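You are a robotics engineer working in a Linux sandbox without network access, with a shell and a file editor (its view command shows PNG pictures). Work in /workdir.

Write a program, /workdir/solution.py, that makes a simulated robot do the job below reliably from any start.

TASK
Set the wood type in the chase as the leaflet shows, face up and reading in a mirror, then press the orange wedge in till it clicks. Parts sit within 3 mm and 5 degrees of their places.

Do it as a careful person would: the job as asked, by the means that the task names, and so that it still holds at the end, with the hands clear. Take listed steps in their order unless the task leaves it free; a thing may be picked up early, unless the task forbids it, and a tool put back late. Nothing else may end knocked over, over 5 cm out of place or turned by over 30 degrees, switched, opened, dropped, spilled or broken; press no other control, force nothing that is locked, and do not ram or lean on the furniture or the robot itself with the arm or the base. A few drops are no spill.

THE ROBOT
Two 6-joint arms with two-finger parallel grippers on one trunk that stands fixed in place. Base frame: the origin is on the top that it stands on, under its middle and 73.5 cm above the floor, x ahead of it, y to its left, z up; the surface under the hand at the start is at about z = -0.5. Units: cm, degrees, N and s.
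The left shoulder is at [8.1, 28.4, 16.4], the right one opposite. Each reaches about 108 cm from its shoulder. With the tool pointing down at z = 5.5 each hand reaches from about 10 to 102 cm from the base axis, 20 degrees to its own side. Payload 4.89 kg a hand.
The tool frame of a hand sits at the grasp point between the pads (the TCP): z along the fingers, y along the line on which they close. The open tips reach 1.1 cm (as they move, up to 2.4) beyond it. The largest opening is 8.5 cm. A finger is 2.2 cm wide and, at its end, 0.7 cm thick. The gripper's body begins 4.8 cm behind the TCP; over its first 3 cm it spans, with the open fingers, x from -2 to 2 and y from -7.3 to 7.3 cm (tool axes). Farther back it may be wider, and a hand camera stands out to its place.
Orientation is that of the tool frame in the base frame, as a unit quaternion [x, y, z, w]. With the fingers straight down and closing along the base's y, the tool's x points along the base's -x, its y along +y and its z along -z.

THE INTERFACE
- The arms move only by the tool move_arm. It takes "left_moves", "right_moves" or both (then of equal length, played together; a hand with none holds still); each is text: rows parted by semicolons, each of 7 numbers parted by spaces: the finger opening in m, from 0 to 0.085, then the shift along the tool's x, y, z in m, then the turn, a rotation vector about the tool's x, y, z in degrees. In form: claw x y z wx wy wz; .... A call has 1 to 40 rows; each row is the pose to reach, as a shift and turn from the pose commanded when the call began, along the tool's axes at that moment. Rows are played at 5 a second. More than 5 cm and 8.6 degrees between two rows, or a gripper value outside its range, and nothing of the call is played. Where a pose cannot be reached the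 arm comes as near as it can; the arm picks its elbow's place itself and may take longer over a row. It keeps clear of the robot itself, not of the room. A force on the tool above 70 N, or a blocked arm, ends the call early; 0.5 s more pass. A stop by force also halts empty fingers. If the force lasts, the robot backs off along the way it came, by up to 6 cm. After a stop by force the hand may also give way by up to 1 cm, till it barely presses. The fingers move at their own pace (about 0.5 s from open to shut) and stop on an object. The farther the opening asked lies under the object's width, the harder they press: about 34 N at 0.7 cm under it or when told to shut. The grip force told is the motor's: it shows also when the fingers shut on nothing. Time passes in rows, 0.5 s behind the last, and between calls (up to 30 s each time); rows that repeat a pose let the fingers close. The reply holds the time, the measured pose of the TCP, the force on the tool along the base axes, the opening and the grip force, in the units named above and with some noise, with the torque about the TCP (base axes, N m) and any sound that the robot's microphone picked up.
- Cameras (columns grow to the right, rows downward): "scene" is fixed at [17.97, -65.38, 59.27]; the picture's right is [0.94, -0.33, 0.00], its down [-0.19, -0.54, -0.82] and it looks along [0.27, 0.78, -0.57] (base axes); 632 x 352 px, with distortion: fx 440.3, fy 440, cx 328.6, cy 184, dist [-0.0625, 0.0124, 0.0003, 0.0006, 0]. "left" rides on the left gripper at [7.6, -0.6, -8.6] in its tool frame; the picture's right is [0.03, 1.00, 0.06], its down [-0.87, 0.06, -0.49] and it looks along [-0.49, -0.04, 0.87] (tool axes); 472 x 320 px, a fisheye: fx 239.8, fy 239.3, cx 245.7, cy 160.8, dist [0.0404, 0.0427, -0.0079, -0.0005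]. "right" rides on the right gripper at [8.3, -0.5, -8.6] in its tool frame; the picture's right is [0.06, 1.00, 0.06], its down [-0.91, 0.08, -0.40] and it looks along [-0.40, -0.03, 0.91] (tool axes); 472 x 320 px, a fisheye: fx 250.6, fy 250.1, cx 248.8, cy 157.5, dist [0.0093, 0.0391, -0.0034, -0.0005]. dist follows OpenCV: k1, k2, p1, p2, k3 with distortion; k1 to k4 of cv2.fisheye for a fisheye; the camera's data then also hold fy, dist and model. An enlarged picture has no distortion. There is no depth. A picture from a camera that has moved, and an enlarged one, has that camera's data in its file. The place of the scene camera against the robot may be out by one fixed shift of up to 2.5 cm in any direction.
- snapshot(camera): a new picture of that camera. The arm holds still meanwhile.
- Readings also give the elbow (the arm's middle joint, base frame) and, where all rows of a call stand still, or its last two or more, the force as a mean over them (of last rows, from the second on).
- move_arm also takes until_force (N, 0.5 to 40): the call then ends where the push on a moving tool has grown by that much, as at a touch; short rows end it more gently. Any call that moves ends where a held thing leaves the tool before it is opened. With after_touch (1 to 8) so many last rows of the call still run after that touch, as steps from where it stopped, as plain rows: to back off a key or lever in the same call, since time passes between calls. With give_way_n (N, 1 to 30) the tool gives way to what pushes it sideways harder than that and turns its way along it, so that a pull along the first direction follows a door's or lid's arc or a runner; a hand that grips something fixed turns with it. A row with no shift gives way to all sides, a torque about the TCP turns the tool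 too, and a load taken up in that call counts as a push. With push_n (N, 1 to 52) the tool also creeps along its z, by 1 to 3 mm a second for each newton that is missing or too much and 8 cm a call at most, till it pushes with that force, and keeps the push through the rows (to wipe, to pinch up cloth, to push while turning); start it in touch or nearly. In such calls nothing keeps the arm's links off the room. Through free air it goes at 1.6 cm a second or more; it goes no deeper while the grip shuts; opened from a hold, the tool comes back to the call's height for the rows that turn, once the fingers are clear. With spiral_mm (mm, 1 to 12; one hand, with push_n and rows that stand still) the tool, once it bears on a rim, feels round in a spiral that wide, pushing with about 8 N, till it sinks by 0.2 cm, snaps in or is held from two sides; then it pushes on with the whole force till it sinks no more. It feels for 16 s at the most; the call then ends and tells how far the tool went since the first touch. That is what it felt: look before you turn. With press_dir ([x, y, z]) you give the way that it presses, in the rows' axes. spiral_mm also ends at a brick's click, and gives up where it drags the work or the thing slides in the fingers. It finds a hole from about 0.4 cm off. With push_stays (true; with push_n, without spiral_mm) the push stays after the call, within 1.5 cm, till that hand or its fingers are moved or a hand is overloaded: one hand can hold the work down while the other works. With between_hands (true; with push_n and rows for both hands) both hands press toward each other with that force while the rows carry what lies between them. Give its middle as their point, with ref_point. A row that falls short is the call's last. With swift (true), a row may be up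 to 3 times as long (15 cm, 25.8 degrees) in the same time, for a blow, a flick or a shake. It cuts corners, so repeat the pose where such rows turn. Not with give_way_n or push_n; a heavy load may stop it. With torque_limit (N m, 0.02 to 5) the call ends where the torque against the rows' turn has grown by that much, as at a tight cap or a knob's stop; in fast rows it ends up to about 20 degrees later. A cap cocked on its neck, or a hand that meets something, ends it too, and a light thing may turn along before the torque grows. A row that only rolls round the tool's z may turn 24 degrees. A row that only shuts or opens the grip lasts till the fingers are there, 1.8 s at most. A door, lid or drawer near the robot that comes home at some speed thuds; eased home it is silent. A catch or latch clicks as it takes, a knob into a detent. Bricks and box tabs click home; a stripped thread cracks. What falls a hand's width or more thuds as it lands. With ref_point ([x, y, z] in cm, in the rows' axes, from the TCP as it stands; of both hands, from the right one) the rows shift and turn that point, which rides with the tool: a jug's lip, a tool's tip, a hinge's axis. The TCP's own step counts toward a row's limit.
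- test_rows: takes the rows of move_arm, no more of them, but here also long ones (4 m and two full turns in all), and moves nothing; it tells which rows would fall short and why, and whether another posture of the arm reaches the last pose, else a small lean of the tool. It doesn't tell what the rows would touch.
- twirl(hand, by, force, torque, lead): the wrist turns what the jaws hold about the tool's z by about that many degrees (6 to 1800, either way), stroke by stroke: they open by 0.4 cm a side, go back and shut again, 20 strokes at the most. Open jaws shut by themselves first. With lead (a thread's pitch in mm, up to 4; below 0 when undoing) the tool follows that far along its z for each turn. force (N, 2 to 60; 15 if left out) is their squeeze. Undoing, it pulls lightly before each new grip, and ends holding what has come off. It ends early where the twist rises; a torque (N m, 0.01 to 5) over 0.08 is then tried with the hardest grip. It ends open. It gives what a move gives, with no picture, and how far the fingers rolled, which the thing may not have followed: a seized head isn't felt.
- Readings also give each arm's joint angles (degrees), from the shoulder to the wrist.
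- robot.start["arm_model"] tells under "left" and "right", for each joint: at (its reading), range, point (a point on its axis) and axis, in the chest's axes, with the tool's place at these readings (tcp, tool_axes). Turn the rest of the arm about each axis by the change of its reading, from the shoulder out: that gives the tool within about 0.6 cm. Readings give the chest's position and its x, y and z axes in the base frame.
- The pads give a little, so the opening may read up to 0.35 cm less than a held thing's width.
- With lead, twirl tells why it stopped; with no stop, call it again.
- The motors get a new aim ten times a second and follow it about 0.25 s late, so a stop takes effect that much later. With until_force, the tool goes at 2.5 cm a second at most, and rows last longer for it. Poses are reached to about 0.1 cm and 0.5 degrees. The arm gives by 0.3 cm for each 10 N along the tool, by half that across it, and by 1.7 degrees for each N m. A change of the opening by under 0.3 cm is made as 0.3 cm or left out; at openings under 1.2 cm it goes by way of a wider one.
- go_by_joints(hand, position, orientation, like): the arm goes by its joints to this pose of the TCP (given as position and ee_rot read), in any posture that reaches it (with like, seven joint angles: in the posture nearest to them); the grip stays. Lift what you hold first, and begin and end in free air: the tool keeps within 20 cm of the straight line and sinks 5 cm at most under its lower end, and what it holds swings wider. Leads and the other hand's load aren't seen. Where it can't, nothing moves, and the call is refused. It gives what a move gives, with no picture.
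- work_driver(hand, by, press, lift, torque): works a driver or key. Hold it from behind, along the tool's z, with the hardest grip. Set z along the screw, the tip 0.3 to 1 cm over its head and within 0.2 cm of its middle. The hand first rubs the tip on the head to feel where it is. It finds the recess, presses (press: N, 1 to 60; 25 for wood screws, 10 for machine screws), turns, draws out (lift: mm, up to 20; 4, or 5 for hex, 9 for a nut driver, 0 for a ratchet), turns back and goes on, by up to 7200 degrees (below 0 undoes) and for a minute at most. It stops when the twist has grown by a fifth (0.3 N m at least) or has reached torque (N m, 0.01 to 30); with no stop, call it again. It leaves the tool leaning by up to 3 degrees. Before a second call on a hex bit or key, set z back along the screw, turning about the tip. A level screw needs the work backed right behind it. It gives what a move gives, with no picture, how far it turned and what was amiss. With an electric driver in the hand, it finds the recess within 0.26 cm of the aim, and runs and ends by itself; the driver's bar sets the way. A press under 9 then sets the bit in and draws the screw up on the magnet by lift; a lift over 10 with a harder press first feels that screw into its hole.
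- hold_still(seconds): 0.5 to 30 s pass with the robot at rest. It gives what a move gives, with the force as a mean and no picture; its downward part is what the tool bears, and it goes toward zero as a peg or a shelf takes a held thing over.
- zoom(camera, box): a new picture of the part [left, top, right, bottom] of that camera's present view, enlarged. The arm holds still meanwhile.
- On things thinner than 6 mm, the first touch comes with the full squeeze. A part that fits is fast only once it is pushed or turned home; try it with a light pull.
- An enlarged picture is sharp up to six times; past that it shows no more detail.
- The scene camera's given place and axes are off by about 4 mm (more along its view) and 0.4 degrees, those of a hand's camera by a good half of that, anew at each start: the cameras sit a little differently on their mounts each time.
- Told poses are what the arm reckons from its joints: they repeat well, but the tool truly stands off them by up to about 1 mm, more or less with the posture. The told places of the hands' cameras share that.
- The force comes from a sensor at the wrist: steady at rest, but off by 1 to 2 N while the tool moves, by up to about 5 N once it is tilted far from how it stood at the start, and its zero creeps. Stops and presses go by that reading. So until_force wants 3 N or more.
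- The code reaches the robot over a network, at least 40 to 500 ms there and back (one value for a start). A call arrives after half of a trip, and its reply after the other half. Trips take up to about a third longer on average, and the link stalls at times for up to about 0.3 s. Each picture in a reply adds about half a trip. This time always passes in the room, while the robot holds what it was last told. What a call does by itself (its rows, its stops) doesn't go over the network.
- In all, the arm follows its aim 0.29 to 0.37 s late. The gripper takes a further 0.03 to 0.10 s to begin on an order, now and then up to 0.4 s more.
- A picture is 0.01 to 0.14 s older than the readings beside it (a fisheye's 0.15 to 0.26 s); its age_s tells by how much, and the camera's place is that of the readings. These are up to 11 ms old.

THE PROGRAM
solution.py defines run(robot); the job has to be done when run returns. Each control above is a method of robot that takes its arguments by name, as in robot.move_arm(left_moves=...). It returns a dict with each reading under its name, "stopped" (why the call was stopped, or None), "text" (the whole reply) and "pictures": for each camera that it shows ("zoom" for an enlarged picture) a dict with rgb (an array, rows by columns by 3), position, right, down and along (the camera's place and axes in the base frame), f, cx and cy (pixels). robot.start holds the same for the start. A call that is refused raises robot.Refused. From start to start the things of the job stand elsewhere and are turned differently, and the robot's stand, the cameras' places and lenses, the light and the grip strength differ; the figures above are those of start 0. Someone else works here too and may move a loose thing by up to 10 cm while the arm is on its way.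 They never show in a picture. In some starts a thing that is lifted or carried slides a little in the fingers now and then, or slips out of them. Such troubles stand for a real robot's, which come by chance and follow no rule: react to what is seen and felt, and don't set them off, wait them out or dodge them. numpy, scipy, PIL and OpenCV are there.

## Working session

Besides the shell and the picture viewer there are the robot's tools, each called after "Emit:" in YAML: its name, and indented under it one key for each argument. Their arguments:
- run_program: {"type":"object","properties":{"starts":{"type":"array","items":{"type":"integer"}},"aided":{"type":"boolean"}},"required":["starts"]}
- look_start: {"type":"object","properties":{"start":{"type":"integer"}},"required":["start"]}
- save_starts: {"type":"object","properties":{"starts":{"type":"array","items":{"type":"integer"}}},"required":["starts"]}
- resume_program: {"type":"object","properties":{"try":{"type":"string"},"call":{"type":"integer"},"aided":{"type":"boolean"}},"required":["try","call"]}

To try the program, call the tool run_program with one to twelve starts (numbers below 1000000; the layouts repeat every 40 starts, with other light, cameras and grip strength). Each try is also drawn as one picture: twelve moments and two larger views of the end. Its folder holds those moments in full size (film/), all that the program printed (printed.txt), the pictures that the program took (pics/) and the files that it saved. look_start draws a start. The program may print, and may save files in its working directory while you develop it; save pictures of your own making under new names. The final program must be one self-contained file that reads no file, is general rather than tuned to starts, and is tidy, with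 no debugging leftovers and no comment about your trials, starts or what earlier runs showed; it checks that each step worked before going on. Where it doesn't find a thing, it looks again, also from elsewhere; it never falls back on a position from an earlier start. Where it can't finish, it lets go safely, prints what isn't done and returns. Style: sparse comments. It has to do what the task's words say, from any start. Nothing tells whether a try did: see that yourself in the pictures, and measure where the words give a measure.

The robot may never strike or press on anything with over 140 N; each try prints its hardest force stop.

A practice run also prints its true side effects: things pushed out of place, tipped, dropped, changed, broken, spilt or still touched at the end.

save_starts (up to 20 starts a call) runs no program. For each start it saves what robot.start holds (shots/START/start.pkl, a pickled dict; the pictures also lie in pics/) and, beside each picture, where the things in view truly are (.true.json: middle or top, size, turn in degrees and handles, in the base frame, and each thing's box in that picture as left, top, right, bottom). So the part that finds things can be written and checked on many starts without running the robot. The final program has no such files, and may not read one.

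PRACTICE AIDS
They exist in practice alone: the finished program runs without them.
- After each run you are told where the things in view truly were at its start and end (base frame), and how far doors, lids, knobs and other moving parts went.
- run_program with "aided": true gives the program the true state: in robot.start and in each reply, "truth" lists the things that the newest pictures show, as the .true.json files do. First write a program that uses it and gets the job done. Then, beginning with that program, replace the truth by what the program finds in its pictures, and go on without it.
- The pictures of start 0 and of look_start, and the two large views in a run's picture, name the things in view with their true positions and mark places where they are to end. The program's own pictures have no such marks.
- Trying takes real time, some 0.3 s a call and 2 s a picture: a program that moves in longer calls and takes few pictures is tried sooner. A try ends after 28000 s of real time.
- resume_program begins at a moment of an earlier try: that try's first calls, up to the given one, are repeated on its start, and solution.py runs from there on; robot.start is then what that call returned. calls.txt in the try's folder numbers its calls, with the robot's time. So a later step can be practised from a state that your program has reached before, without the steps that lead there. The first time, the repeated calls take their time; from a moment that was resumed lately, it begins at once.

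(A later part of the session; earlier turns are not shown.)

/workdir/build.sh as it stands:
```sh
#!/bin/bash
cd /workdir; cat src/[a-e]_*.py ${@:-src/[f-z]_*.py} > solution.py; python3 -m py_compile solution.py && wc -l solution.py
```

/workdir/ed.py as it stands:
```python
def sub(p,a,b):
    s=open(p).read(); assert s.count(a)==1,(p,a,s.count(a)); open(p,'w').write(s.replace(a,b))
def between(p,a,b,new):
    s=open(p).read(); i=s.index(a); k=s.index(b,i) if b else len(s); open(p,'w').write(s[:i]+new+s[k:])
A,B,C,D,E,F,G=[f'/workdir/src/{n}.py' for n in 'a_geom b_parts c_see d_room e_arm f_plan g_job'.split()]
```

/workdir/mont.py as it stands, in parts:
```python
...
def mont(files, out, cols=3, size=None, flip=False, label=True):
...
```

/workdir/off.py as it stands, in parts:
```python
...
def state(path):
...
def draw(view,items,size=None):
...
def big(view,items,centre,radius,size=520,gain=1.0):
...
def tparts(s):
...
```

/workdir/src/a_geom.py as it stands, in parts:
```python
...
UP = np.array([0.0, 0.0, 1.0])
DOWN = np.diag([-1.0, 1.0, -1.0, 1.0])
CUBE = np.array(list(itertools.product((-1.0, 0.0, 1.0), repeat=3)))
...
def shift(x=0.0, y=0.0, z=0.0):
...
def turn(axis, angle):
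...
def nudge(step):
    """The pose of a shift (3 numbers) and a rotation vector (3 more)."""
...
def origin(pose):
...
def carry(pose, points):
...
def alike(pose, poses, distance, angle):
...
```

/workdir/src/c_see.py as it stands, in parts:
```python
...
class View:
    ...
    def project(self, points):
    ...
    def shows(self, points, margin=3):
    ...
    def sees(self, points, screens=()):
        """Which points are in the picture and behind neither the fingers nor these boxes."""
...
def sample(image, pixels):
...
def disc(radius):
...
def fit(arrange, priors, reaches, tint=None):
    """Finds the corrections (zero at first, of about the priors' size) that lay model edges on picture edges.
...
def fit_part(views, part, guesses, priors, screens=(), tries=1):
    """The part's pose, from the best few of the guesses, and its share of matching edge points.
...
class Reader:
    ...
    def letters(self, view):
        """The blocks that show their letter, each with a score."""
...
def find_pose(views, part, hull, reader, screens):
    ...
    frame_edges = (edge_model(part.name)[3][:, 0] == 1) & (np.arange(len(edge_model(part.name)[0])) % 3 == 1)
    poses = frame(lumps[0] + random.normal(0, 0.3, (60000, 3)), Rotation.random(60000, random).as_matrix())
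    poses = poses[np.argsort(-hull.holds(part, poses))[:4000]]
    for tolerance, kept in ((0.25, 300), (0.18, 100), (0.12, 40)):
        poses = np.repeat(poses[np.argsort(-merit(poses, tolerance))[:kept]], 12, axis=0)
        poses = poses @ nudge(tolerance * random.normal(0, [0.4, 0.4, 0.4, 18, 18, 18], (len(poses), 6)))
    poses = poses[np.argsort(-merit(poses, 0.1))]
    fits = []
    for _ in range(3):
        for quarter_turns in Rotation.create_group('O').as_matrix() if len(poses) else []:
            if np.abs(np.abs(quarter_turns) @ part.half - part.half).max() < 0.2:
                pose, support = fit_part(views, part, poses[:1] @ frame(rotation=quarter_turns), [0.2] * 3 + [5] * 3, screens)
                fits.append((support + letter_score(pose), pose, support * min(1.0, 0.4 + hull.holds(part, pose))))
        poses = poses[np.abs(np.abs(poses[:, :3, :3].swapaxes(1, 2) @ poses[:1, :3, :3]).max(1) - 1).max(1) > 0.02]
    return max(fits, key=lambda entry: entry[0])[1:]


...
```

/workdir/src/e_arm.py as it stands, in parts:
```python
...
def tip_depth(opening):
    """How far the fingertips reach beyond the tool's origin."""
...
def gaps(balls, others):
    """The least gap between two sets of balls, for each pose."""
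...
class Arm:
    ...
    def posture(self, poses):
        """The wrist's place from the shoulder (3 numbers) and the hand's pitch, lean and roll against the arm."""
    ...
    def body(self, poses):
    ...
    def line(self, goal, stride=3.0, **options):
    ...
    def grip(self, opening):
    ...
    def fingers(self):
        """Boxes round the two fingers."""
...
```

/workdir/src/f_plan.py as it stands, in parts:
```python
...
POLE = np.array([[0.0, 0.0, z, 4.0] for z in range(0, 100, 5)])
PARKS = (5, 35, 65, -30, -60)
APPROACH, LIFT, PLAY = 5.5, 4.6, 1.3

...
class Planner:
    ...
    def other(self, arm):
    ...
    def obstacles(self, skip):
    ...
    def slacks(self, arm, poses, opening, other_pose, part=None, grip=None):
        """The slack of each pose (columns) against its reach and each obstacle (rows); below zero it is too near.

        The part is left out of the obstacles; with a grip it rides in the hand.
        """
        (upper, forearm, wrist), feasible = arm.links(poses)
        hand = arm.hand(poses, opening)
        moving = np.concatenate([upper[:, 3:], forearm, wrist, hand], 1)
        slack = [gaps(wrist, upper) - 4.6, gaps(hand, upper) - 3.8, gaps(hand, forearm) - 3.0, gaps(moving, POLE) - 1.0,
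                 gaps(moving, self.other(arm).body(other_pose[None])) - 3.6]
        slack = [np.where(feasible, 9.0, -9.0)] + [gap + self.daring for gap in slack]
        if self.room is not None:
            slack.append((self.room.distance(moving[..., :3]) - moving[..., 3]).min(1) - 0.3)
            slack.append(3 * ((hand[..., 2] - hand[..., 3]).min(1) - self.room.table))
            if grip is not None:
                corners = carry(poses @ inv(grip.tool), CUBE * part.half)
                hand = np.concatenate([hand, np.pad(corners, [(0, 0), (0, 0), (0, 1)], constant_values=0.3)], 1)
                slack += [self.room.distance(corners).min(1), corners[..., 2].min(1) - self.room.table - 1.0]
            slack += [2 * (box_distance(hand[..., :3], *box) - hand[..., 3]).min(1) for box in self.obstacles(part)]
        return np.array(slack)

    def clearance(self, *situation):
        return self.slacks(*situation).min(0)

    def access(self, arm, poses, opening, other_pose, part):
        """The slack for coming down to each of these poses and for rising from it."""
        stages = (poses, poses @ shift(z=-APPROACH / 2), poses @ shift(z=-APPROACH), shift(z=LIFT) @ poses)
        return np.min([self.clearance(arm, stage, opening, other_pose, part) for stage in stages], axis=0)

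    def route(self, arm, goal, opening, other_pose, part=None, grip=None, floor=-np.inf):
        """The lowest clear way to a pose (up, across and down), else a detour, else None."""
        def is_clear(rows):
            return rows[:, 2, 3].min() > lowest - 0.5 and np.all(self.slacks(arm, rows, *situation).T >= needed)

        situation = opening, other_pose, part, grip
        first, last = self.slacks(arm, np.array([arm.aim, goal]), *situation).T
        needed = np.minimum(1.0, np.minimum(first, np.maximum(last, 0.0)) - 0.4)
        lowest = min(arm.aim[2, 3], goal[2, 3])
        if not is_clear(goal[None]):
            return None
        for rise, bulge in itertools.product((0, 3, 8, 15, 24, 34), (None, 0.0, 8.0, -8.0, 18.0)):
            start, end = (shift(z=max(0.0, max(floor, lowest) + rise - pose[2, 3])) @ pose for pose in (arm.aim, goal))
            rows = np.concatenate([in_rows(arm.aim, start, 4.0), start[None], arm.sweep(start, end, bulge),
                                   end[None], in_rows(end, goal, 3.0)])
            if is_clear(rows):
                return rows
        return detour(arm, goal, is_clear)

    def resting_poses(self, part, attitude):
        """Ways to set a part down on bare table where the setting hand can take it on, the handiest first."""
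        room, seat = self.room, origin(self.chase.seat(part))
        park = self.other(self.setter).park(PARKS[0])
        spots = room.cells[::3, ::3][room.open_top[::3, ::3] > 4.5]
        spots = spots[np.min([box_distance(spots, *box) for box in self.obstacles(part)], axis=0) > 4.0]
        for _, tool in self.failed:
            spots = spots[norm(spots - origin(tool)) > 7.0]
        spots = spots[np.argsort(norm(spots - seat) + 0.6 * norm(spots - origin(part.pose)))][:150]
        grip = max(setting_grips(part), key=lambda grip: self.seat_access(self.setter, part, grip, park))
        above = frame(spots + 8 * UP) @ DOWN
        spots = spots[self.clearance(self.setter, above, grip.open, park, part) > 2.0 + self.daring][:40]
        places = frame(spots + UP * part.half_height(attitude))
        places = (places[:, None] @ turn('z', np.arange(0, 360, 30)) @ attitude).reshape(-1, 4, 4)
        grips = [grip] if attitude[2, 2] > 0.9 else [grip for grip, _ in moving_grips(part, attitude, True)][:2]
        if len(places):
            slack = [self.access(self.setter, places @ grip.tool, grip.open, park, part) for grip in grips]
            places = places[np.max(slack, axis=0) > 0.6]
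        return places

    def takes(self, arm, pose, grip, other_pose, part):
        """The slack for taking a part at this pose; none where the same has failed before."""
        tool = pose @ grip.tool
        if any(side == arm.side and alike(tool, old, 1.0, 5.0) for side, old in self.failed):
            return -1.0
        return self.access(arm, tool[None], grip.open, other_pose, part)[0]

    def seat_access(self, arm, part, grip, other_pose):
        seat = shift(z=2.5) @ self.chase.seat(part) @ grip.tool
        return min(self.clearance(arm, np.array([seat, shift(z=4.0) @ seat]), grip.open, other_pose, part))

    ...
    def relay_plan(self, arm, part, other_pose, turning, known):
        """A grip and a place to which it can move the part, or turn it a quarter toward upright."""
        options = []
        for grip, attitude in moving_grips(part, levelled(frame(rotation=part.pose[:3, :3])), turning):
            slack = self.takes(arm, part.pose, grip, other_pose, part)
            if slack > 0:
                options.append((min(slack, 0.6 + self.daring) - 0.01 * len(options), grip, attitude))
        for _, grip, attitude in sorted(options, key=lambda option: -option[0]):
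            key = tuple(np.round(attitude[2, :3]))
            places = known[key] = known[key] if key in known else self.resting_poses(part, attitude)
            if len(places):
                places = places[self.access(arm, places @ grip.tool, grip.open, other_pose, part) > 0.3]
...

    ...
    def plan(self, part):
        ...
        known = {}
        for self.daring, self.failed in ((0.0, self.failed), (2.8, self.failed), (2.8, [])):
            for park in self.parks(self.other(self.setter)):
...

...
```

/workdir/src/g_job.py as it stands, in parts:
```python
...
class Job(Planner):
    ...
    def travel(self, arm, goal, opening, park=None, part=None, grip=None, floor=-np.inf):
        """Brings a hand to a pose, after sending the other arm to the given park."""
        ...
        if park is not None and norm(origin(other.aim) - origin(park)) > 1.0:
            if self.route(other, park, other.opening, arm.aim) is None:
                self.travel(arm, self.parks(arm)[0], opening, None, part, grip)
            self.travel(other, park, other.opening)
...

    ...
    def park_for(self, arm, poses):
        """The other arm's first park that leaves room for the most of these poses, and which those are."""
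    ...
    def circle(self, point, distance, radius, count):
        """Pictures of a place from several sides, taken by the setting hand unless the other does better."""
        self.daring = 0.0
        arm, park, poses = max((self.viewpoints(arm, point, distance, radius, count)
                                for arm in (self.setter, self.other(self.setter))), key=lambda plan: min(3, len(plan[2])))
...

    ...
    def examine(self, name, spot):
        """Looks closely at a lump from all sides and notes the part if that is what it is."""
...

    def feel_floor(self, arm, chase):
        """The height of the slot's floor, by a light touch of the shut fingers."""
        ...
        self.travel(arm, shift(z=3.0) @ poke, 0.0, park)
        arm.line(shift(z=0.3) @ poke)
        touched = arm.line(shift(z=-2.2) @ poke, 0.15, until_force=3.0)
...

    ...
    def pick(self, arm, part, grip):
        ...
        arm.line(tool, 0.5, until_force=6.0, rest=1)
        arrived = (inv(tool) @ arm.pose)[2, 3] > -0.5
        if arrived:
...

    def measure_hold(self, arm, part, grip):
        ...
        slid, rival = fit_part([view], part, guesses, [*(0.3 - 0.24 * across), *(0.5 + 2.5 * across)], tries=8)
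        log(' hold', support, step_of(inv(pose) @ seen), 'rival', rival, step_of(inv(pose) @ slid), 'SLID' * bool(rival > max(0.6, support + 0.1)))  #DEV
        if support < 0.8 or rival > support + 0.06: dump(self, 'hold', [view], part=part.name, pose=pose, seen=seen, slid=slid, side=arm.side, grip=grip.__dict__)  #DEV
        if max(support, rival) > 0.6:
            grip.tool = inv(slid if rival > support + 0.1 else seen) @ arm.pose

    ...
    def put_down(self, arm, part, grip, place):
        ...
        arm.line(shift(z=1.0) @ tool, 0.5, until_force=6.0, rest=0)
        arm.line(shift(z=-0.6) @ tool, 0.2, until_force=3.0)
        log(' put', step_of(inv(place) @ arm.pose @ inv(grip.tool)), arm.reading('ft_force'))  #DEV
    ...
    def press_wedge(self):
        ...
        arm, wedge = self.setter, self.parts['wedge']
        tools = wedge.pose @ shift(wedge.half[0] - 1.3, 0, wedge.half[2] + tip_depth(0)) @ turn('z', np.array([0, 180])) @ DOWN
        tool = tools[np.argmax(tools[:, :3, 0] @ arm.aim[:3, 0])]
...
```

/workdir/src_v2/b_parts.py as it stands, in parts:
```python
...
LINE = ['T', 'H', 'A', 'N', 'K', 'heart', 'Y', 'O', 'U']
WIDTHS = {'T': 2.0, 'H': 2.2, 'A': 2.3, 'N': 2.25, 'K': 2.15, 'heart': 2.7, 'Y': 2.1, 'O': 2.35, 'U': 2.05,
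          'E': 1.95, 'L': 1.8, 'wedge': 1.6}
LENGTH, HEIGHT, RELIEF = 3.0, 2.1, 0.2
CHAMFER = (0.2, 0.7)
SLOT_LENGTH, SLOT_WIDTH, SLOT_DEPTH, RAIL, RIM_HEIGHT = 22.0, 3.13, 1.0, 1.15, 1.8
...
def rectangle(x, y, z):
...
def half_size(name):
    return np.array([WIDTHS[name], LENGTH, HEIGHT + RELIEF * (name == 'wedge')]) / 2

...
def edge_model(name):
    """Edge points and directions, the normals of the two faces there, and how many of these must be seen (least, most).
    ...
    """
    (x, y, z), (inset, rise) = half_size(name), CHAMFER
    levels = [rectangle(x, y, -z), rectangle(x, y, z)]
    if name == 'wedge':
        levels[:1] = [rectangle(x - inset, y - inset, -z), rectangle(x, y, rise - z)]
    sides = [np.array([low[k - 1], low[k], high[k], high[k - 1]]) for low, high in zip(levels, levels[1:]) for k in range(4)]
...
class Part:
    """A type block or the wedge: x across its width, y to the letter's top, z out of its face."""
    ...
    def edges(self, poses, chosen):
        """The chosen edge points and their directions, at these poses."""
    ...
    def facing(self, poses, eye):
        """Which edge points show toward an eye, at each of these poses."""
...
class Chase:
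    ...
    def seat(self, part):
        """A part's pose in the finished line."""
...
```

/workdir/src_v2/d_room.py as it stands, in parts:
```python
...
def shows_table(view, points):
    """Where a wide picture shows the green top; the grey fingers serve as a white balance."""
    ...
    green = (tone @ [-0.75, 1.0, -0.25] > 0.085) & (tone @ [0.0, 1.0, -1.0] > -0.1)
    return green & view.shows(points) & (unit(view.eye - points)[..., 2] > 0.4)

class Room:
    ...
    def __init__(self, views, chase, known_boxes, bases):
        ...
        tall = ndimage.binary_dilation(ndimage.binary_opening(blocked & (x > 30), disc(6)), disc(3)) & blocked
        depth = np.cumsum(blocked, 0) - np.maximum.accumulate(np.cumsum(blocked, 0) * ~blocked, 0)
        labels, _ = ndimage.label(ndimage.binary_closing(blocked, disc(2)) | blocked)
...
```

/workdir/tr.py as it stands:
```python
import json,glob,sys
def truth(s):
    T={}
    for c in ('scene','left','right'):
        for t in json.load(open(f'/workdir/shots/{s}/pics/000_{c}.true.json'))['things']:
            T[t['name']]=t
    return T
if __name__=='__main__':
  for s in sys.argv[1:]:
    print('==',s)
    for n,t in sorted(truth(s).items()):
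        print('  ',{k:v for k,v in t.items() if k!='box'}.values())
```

```bash
cd /workdir && grep -E '^[A-Za-z]+ (left|right)|circle|lumps|examine' runs/019_start4/log.txt | cut -c1-130 | head -32; ls runs/019_start4 runs/019_start4/film; cat > t23.py <<'EOF'
from off import *
def roomimg(j,k=6):
    h=j.room.heights
    im=cv2.applyColorMap((h*8).astype(np.uint8),cv2.COLORMAP_JET); im[h==0]=255
    im=cv2.resize(im,None,fx=k,fy=k,interpolation=cv2.INTER_NEAREST)
    px=lambda p:(int((p[1]+100.5)*k),int((p[0]+30.5)*k))
    for n,l in j.room.walls:
        t=np.cross(n,UP); cv2.line(im,px(n*l+200*t),px(n*l-200*t),(0,0,0),1)
    for pose,half in j.obstacles(None):
        cv2.polylines(im,[cv2.convexHull(np.array([px(p) for p in carry(pose,CUBE*half)]))],True,(0,0,0))
    return im,px
if __name__=='__main__':
    j,s=state(glob.glob(sys.argv[1]+'/*stock.pkl')[0])
    im,px=roomimg(j,5)
    im=np.ascontiguousarray(im[::-1,::-1][40:520,200:800])
    mont([im,draw(s['views'][-3],[])],'v/a.png',2)
EOF
python3 t23.py runs/019_start4
```

```text
chase left 0.87 1.0 [32.17, 19.67, 1.3] 1.01
calibrated left 6 0.92 [32.25, 19.35, 1.01] -95.14 1.0251 table -0.83 [-0.05, 0.1, -0.42, -0.16, -0.09, -0.25] 4 [0.06, 0.22, 0.54
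wedge lumps [[59.25, 39.85, 0.42], [69.25, 43.85, -0.08]]
 circle left [59.25, 39.85, 0.42] 21.0 4 4
 examine wedge [59.25, 39.85, 0.42] 0.0
 circle left [69.25, 43.85, -0.08] 21.0 1 1
 examine wedge [69.25, 43.85, -0.08] 0.0
 circle left [20.81, 48.49, 1.01] 32.0 3 3
 circle left [15.8, -7.28, 1.01] 32.0 3 3
 circle left [21.2, -1.48, 0.17] 21.0 4 4
 examine wedge [21.2, -1.48, 0.17] 0.72 [21.05, -1.81, 0.04] up [-1.0, 0.01, -0.0]
T left seat at [5.6, 13.2, 0.33] tilt 0.0 dare 0.0 t 237.0
H left seat at [19.44, 17.24, 0.17] tilt 0.0 dare 0.0 t 292.5
A left seat at [40.85, 38.76, 0.25] tilt 0.0 dare 0.0 t 328.9
N left seat at [32.92, -2.76, 0.25] tilt 0.0 dare 0.0 t 358.9
K left seat at [43.54, 15.69, 0.12] tilt 0.0 dare 0.0 t 393.7
heart left seat at [25.61, 20.27, 0.39] tilt 0.0 dare 0.0 t 433.7
Y left seat at [40.39, 21.98, 0.3] tilt 0.0 dare 0.0 t 474.0
O left [24.0, 23.0, 0.24] at [16.22, 39.32, 0.3] tilt 50.0 dare 2.8 t 511.3
SHORT left None [25.08, 21.4, 3.42] [25.11, 21.41, 6.54] ight_width: 8.53
SHORT left None [18.15, 38.58, 6.79] [18.15, 39.46, 6.58] 1]
 circle left [18.1, 38.56, 0.17] 32.0 3 3
O left [24.0, 17.0, 0.24] at [16.64, 38.3, 0.18] tilt 40.0 dare 2.8 t 564.0
O left seat at [24.0, 17.0, 0.24] tilt 0.0 dare 0.0 t 595.7
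U left [21.0, 8.0, 0.24] at [8.61, -12.02, 0.22] tilt 28.0 dare 0.0 t 630.1
U left seat at [21.0, 8.0, 0.24] tilt 0.0 dare 0.0 t 658.5
wedge left [42.0, 23.0, 0.35] at [21.05, -1.81, 0.04] tilt 45.07 dare 0.0 t 697.8
 circle left [21.05, -1.81, 0.17] 32.0 3 3
 circle left [21.25, -1.21, 0.17] 21.0 4 4
 examine wedge [21.25, -1.21, 0.17] 0.82 [21.05, -1.82, -0.0] up [1.0, 0.0, 0.0]
wedge left [42.0, 23.0, 0.35] at [21.05, -1.82, -0.0] tilt 44.77 dare 0.0 t 760.1
wedge left seat at [42.0, 23.0, 0.35] tilt 0.0 dare 0.0 t 801.0
runs/019_start4:
01_stock.pkl
02_examine.pkl
03_examine.pkl
04_search.pkl
05_search.pkl
06_examine.pkl
07_search.pkl
08_hold.pkl
09_confirm.pkl
10_search.pkl
11_examine.pkl
12_confirm.pkl
calls.txt
film
film.png
log.txt
pics
printed.txt
solution.py

runs/019_start4/film:
00_0s.png
01_28s.png
02_83s.png
03_124s.png
04_159s.png
05_234s.png
06_293s.png
07_407s.png
08_508s.png
09_626s.png
10_860s.png
11_915s.png
```

View /workdir/v/a.png

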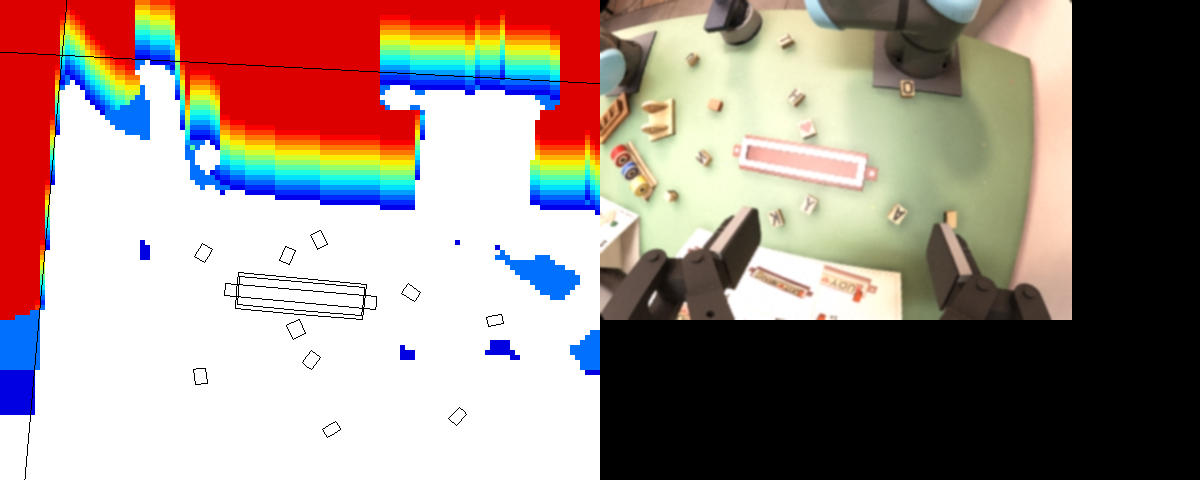

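```bash
cd /workdir && python3 - <<'EOF'
from off import *
fs=sorted(glob.glob('runs/019_start4/film/*.png'))
ims=[cv2.imread(f) for f in fs]; print(ims[0].shape)
mont([ims[k][:200,300:560] for k in (1,2,3,4,5,6,7,8)],'v/a.png',4)
j,s=state('runs/019_start4/01_stock.pkl')
for v in s['views'][:12]:
    print([(p.name,round(p.score,2),*origin(p.pose)[:2].round(0)) for p in j.reader.letters(v) if p.pose[0,3]>46])
EOF
```

```text
(400, 640, 3)
[]
[]
[]
[]
[]
[]
[]
[]
[]
[]
[]
[]
```

View /workdir/v/a.png

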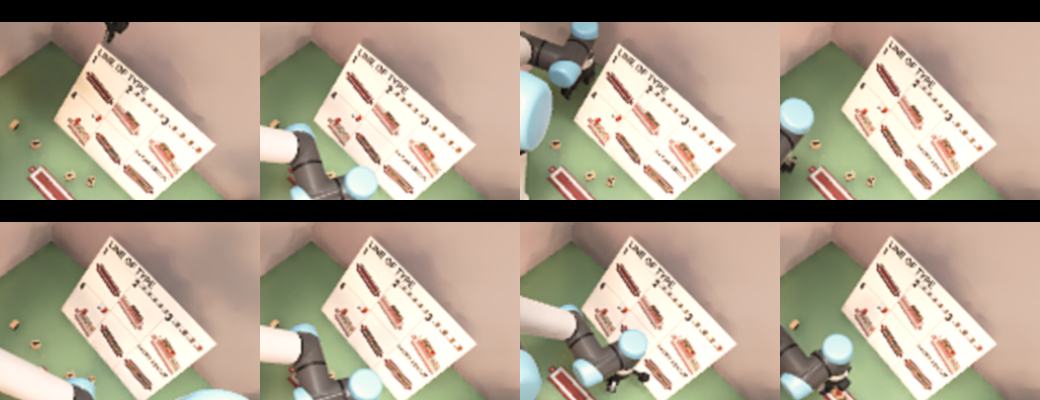

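```bash
cd /workdir && python3 - <<'EOF'
from off import *
j,s=state('runs/019_start4/01_stock.pkl')
ims=[]
for v in s['views'][12:]:
    b=shows_table(v,j.room.cells)&(j.room.cells[...,0]>48)
    ims.append(cv2.resize(draw(v,[j.room.cells[b][::2]])[150:],None,fx=1.4,fy=1.4))
mont(ims,'v/a.png',2)
EOF
```

```text
(no output)
```

View /workdir/v/a.png

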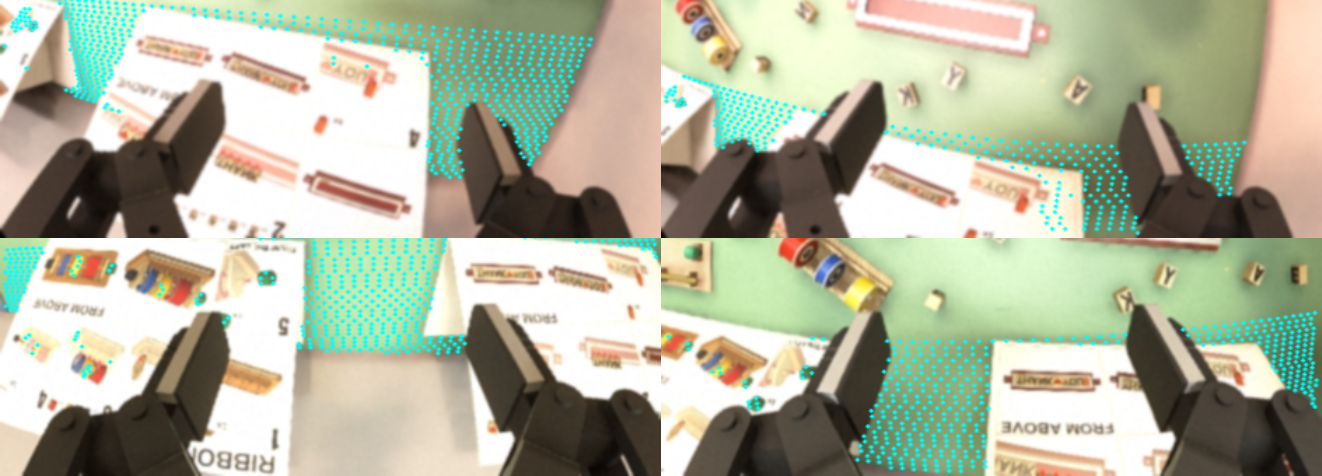

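```bash
cd /workdir && cat > vh.py <<'EOF'
from off import *
ims=[]
for f in sys.argv[1:]:
    j,s=state(f); v=s['views'][0]
    def E(P,pose): return P.edges(pose,P.facing(pose,v.eye))[0]
    if 'hold' in f:
        P=j.parts[s['part']]
        im=[big(v,[E(P,s['seen']),E(P,s['slid'])],origin(s['pose']),3.0,330)]
    elif 'confirm' in f:
        P=j.parts[s['part']]; pose,sup=fit_part([v],P,s['guesses'],s['priors'],j.obstacles(P)[3:],3)
        im=[big(v,[E(P,pose)],origin(pose),3.0,330)]
    else:
        P=Part(s['name'],j.chase.scale); im=[]
        for v in s['views']: im.append(big(v,[E(P,s['pose'])] if s.get('pose') is not None else [],s['spot'],4.0 if 'exam' in f else 13,330))
    cv2.putText(im[0],f.split('start')[-1][:-4],(3,14),0,0.5,(0,0,0),2); ims+=im
mont(ims,'v/a.png',4)
EOF
python3 vh.py runs/019_start*/*hold.pkl runs/019_start4/*confirm.pkl runs/019_start4/06_ex*; ls runs/019_start*/*hold.pkl
```

```text
runs/019_start1/05_hold.pkl
runs/019_start1/06_hold.pkl
runs/019_start1/07_hold.pkl
runs/019_start2/03_hold.pkl
runs/019_start2/04_hold.pkl
runs/019_start4/08_hold.pkl
```

View /workdir/v/a.png

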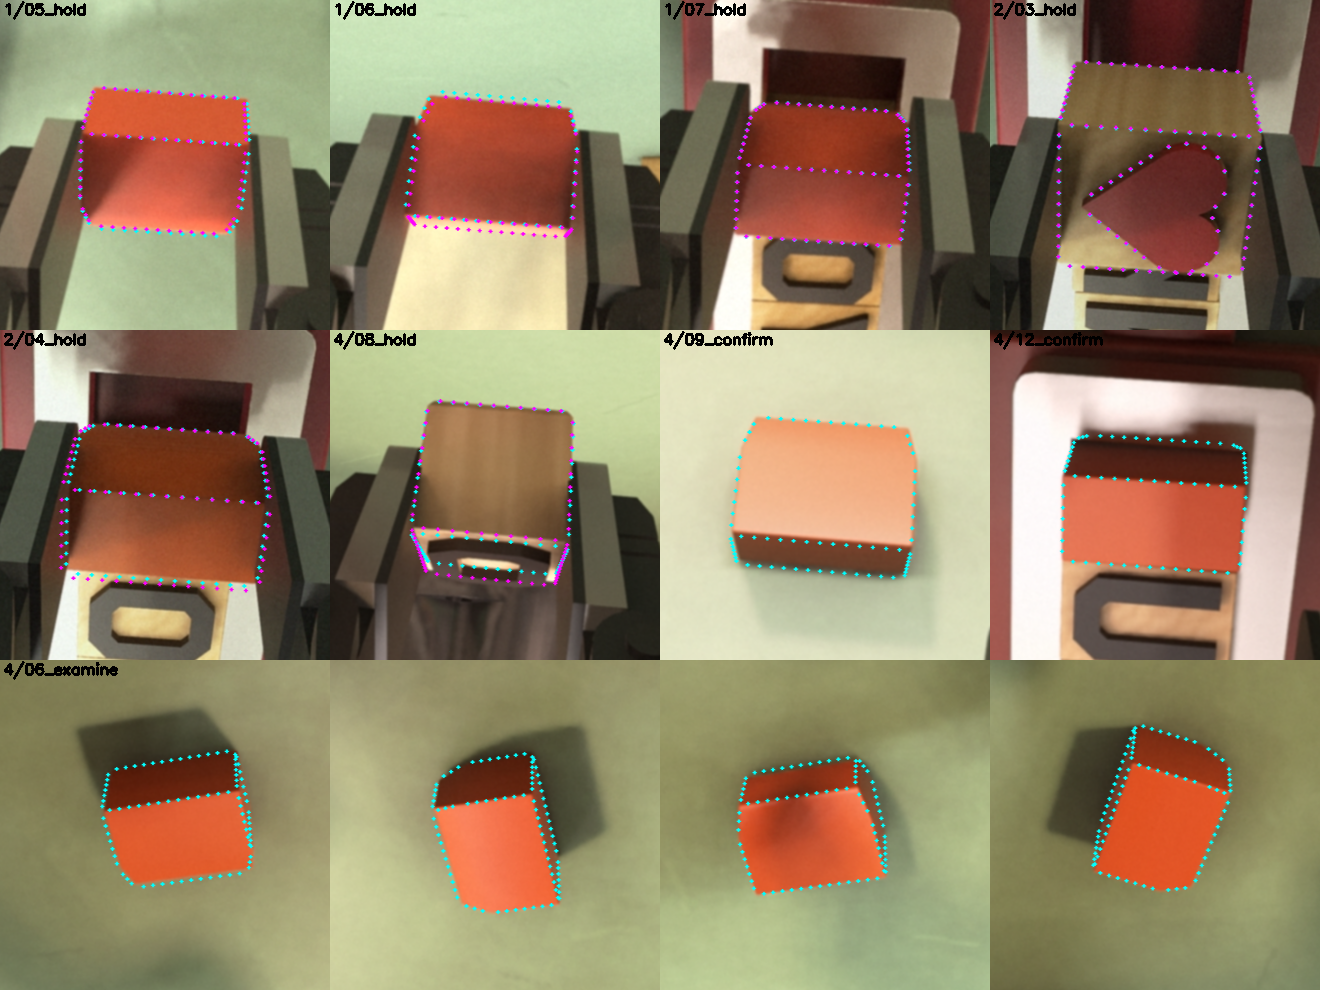

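```bash
cd /workdir && cat > t24.py <<'EOF'
import off
from off import *
R=[]
for s in range(40):
    T=tparts(s)
    if 'wedge' not in T: continue
    sc=np.sum([T[n]['size'][1]+T[n]['size'][0] for n in LINE if n in T])/np.sum([3+WIDTHS[n] for n in LINE if n in T])
    R.append([sc,*sorted(T['wedge']['size']),np.mean([T[n]['size'][2] for n in LINE if n in T])])
R=np.array(sorted(R)); print(R[::3]); print((R[:,1:]/R[:,:1]).mean(0).round(3).tolist(), [np.polyfit(R[:,0],R[:,k],1) for k in (1,2,3,4)])
for f in sorted(glob.glob('runs/01[89]_start[0-4]/*examine.pkl'))+['keep/018_7/03_examine.pkl']:
    j,s=state(f)
    if s['name']!='wedge' or s['pose'] is None: continue
    P=Part('wedge',j.chase.scale); g=s['pose']
    sights=[(v,P.facing(g,v.eye)&v.sees(P.edges(g,slice(None))[0])) for v in s['views']]
    pts,dirs=edge_model('wedge')[:2]; h=half_size('wedge')
    def arrange(x):
        pose=g@nudge(x[:6]); p=pts*(1+x[6:9]/h)
        low=np.clip((CHAMFER[1]-h[2]-pts[:,2])/CHAMFER[1],0,1)[:,None]
        p=p-low*pts/(h-CHAMFER[0]*low)*[x[9],x[10],0]
        return [(v,carry(pose,P.scale*p[c])+x[11+2*k]*v.told[:3,0]+x[12+2*k]*v.told[:3,1],dirs[c]@pose[:3,:3].T) for k,(v,c) in enumerate(sights)]
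    x,sup=fit(arrange,[.2]*3+[3]*3+[.1]*5+[.1]*2*len(sights),(0.25,0.15,0.1,0.1))
    print(f[5:20],round(P.scale,3),2*(h+x[6:9]),CHAMFER[0]+x[9:11],round(sup,2),x[11:])
EOF
python3 t24.py
```

```text
[[0.93 1.5  2.1  2.8  2.2 ]
 [0.93 1.5  2.1  2.8  2.2 ]
 [0.94 1.5  2.1  2.8  2.2 ]
 [0.97 1.5  2.2  2.9  2.2 ]
 [0.97 1.6  2.2  2.9  2.3 ]
 [0.98 1.6  2.2  2.9  2.3 ]
 [1.   1.6  2.2  3.   2.3 ]
 [1.   1.6  2.3  3.   2.3 ]
 [1.   1.6  2.3  3.   2.4 ]
 [1.03 1.6  2.3  3.1  2.4 ]
 [1.03 1.6  2.3  3.1  2.4 ]
 [1.03 1.7  2.3  3.1  2.4 ]
 [1.06 1.7  2.4  3.2  2.5 ]
 [1.07 1.7  2.4  3.2  2.5 ]]
[1.601, 2.251, 2.996, 2.339] [array([1.43, 0.17]), array([2.21, 0.04]), array([ 3.04, -0.05]), array([2.21, 0.13])]
018_start3/01_e 0.996 [1.56 3.02 2.25] [0.24 0.16] 0.99 [-0.    0.02 -0.03  0.01 -0.01 -0.03  0.03  0.01]
018_start3/03_e 0.996 [1.59 2.99 2.24] [0.25 0.16] 0.95 [ 0.   -0.01  0.    0.01  0.01  0.   -0.02  0.01]
019_start0/02_e 1.001 [1.57 3.   2.25] [0.24 0.16] 0.98 [-0.04 -0.    0.03 -0.03  0.03  0.02 -0.01  0.03]
019_start1/02_e 0.924 [1.58 3.02 2.26] [0.26 0.17] 0.99 [ 0.01  0.01 -0.   -0.01 -0.02 -0.    0.   -0.  ]
019_start2/02_e 1.075 [1.56 3.02 2.25] [0.24 0.16] 0.99 [-0.    0.05 -0.05  0.03 -0.03 -0.04  0.03 -0.04]
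019_start4/06_e 1.025 [1.56 3.   2.24] [0.24 0.15] 0.97 [ 0.03 -0.01  0.   -0.01  0.03  0.01  0.01  0.03]
019_start4/11_e 1.025 [1.56 3.02 2.25] [0.24 0.15] 0.98 [ 0.04 -0.03  0.05  0.02  0.01  0.03 -0.04  0.02]
018_7/03_examin 0.985 [1.56 3.   2.24] [0.23 0.16] 0.99 [-0.04  0.   -0.02  0.01  0.01 -0.01  0.01  0.01]
```

```bash
cd /workdir && python3 - <<'EOF'
from ed import *
sub(B,"CHAMFER = (0.2, 0.7)","WEDGE_HEIGHT, CHAMFER = 2.25, (0.25, 0.15, 0.7)")
sub(B,"HEIGHT + RELIEF * (name == 'wedge')]) / 2","WEDGE_HEIGHT if name == 'wedge' else HEIGHT]) / 2")
sub(B,"    (x, y, z), (inset, rise) = half_size(name), CHAMFER\n","    x, y, z = half_size(name)\n")
sub(B,"[rectangle(x - inset, y - inset, -z), rectangle(x, y, rise - z)]","[rectangle(x - CHAMFER[0], y - CHAMFER[1], -z), rectangle(x, y, CHAMFER[2] - z)]")
EOF
cat > t24.py <<'EOF'
import off
from off import *
for f in sorted(glob.glob('runs/01[89]_start[0-4]/*examine.pkl'))[:4]+['keep/018_7/06_examine.pkl']:
    j,s=state(f)
    if s['pose'] is None: continue
    n=s['name']
    P=Part(n,j.chase.scale); g=s['pose']
    sights=[(v,P.facing(g,v.eye)&v.sees(P.edges(g,slice(None))[0])) for v in s['views']]
    pts,dirs=edge_model(n)[:2]; h=half_size(n)
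    def arrange(x):
        pose=g@nudge(x[:6]); p=pts*(1+x[6:9]/h)
        if n=='wedge':
            p[:,2]+=x[9]*np.interp(pts[:,2],[-h[2],CHAMFER[2]-h[2],h[2]],[0,1,0])
        else: p[:,2]+=x[9]*(pts[:,2]>h[2]+0.1)
        return [(v,carry(pose,P.scale*p[c])+x[11+2*k]*v.told[:3,0]+x[12+2*k]*v.told[:3,1],dirs[c]@pose[:3,:3].T) for k,(v,c) in enumerate(sights)]
    x,sup=fit(arrange,[.2]*3+[3]*3+[.2]*5+[.1]*2*len(sights),(0.25,0.15,0.1,0.1))
    print(f[5:20],n,round(P.scale,3),2*(h+x[6:9]),x[9].round(3),round(sup,2))
EOF
python3 t24.py
```

```text
018_start3/01_e wedge 0.996 [1.56 3.02 2.25] -0.011 0.98
018_start3/03_e wedge 0.996 [1.59 2.99 2.24] -0.043 0.97
019_start0/02_e wedge 1.001 [1.57 3.   2.25] -0.004 0.98
019_start1/02_e wedge 0.924 [1.58 3.01 2.26] -0.009 0.99
018_7/06_examin O 0.985 [2.33 2.99 2.13] -0.048 0.84
```

```bash
cd /workdir && python3 - <<'EOF'
from ed import *
sub(B,"'wedge': 1.6}","'wedge': 1.58}")
sub(B,"3.0, 2.1, 0.2","3.0, 2.14, 0.18")
sub(D,'''    return green & view.shows(points)''','''    green &= sample(view.rgb[..., 0], view.project(points)) < 232
    return green & view.shows(points)''')
sub(D,'''        depth = np.cumsum''','''        tall |= ndimage.binary_closing(tall, disc(5))
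        blocked |= tall
        depth = np.cumsum''')
sub(F,'''        slack = [gaps(wrist, upper) - 4.6, gaps(hand, upper) - 3.8, gaps(hand, forearm) - 3.0, gaps(moving, POLE) - 1.0,
                 gaps(moving, self.other(arm).body(other_pose[None])) - 3.6]
        slack = [np.where(feasible, 9.0, -9.0)] + [gap + self.daring for gap in slack]
''','''        slack = [gaps(wrist, upper) - 4.6, gaps(hand, upper) - 3.8, gaps(hand, forearm) - 3.0, gaps(moving, POLE) - 1.0,
                 gaps(moving, self.other(arm).body(other_pose[None])) - 3.6, np.where(feasible, 9.0, -9.0)]
''')
sub(F,'''    def clearance(self, *situation):
        return self.slacks(*situation).min(0)

    def access(self, arm, poses, opening, other_pose, part):''','''    def clearance(self, *situation, daring=0.0):
        """The least slack of each pose. Daring narrows the margins to the robot itself, which it keeps clear of anyway."""
        slacks = self.slacks(*situation)
        return np.minimum(slacks[:5].min(0) + daring, slacks[5:].min(0))

    def access(self, arm, poses, opening, other_pose, part, daring=0.0):''')
sub(F,"self.clearance(arm, stage, opening, other_pose, part) for","self.clearance(arm, stage, opening, other_pose, part, daring=daring) for")
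sub(F,'''        first, last = self.slacks(arm, np.array([arm.aim, goal]), *situation).T
        needed = np.minimum(1.0, np.minimum(first, np.maximum(last, 0.0)) - 0.4)
''','''        needed = np.minimum(1.0, self.slacks(arm, np.array([arm.aim, goal]), *situation).min(1) - 0.4)
''')
sub(F,"        if not is_clear(goal[None]):\n","        if self.clearance(arm, goal[None], *situation, daring=DARING[-1]) < -0.4:\n")
sub(F,"APPROACH, LIFT","DARING = (0.0, 1.0, 2.0, 3.2)\nAPPROACH, LIFT")
sub(F,"> 2.0 + self.daring]","> 2.0]")
sub(F,"grip.open, other_pose, part)[0]","grip.open, other_pose, part, self.daring)[0]")
sub(F,'''        seat = shift(z=2.5) @ self.chase.seat(part) @ grip.tool
        return min(self.clearance(arm, np.array([seat, shift(z=4.0) @ seat]), grip.open, other_pose, part))''','''        poses = shift(z=np.array([2.5, 6.5])) @ self.chase.seat(part) @ grip.tool
        return self.clearance(arm, poses, grip.open, other_pose, part, daring=self.daring).min()''')
sub(F,"min(slack, 0.6 + self.daring)","min(slack, 0.6)")
sub(F,"in ((0.0, self.failed), (2.8, self.failed), (2.8, [])):","in [(daring, self.failed) for daring in DARING] + [(DARING[-1], [])]:")
sub(G,"        self.daring = 0.0\n","")
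sub(G,'''            if self.route(other, park, other.opening, arm.aim) is None:
''','''            situation = other.opening, arm.aim
            if self.clearance(other, park[None], *situation) < 0 or self.route(other, park, *situation) is None:
''')
sub(G,"arrived = (inv(tool) @ arm.pose)[2, 3] > -0.5","arrived = alike(tool, arm.pose, 0.5, 3.0)")
sub(G,"slid if rival > support + 0.1 else","slid if rival > support + 0.18 else")
sub(G,"max(0.6, support + 0.1))","max(0.6, support + 0.18))")
between(G,'    def feel_floor','        arm.line(shift(z=0.3) @ poke)','''    def poise(self, arm, spot):
        """Brings the shut fingers over a level spot, and returns the pose in which they touch it."""
        pokes = spot @ turn('z', np.array([0, 180])) @ shift(z=tip_depth(0)) @ DOWN
        park, clear = self.park_for(arm, shift(z=3.0) @ pokes)
        poke = pokes[np.argmin(np.abs(arm.posture(pokes) - arm.posture(arm.aim))[:, 5] + 360 * ~clear)]
        self.travel(arm, shift(z=3.0) @ poke, 0.0, park)
        return poke

    def feel_floor(self, arm, chase):
        """The height of the slot's floor, by a light touch of the shut fingers."""
        poke = self.poise(arm, chase.pose)
''')
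between(G,"        tools = wedge.pose @","            arm.line(shift(z=-0.6) @ tool, 0.2","""        for _ in range(3):
            tool = self.poise(arm, self.chase.seat(wedge) @ shift(wedge.half[0] - 1.3, 0, wedge.half[2]))
            arm.grip(0.0)
""")
EOF
./build.sh
```

```text
1621 solution.py
```

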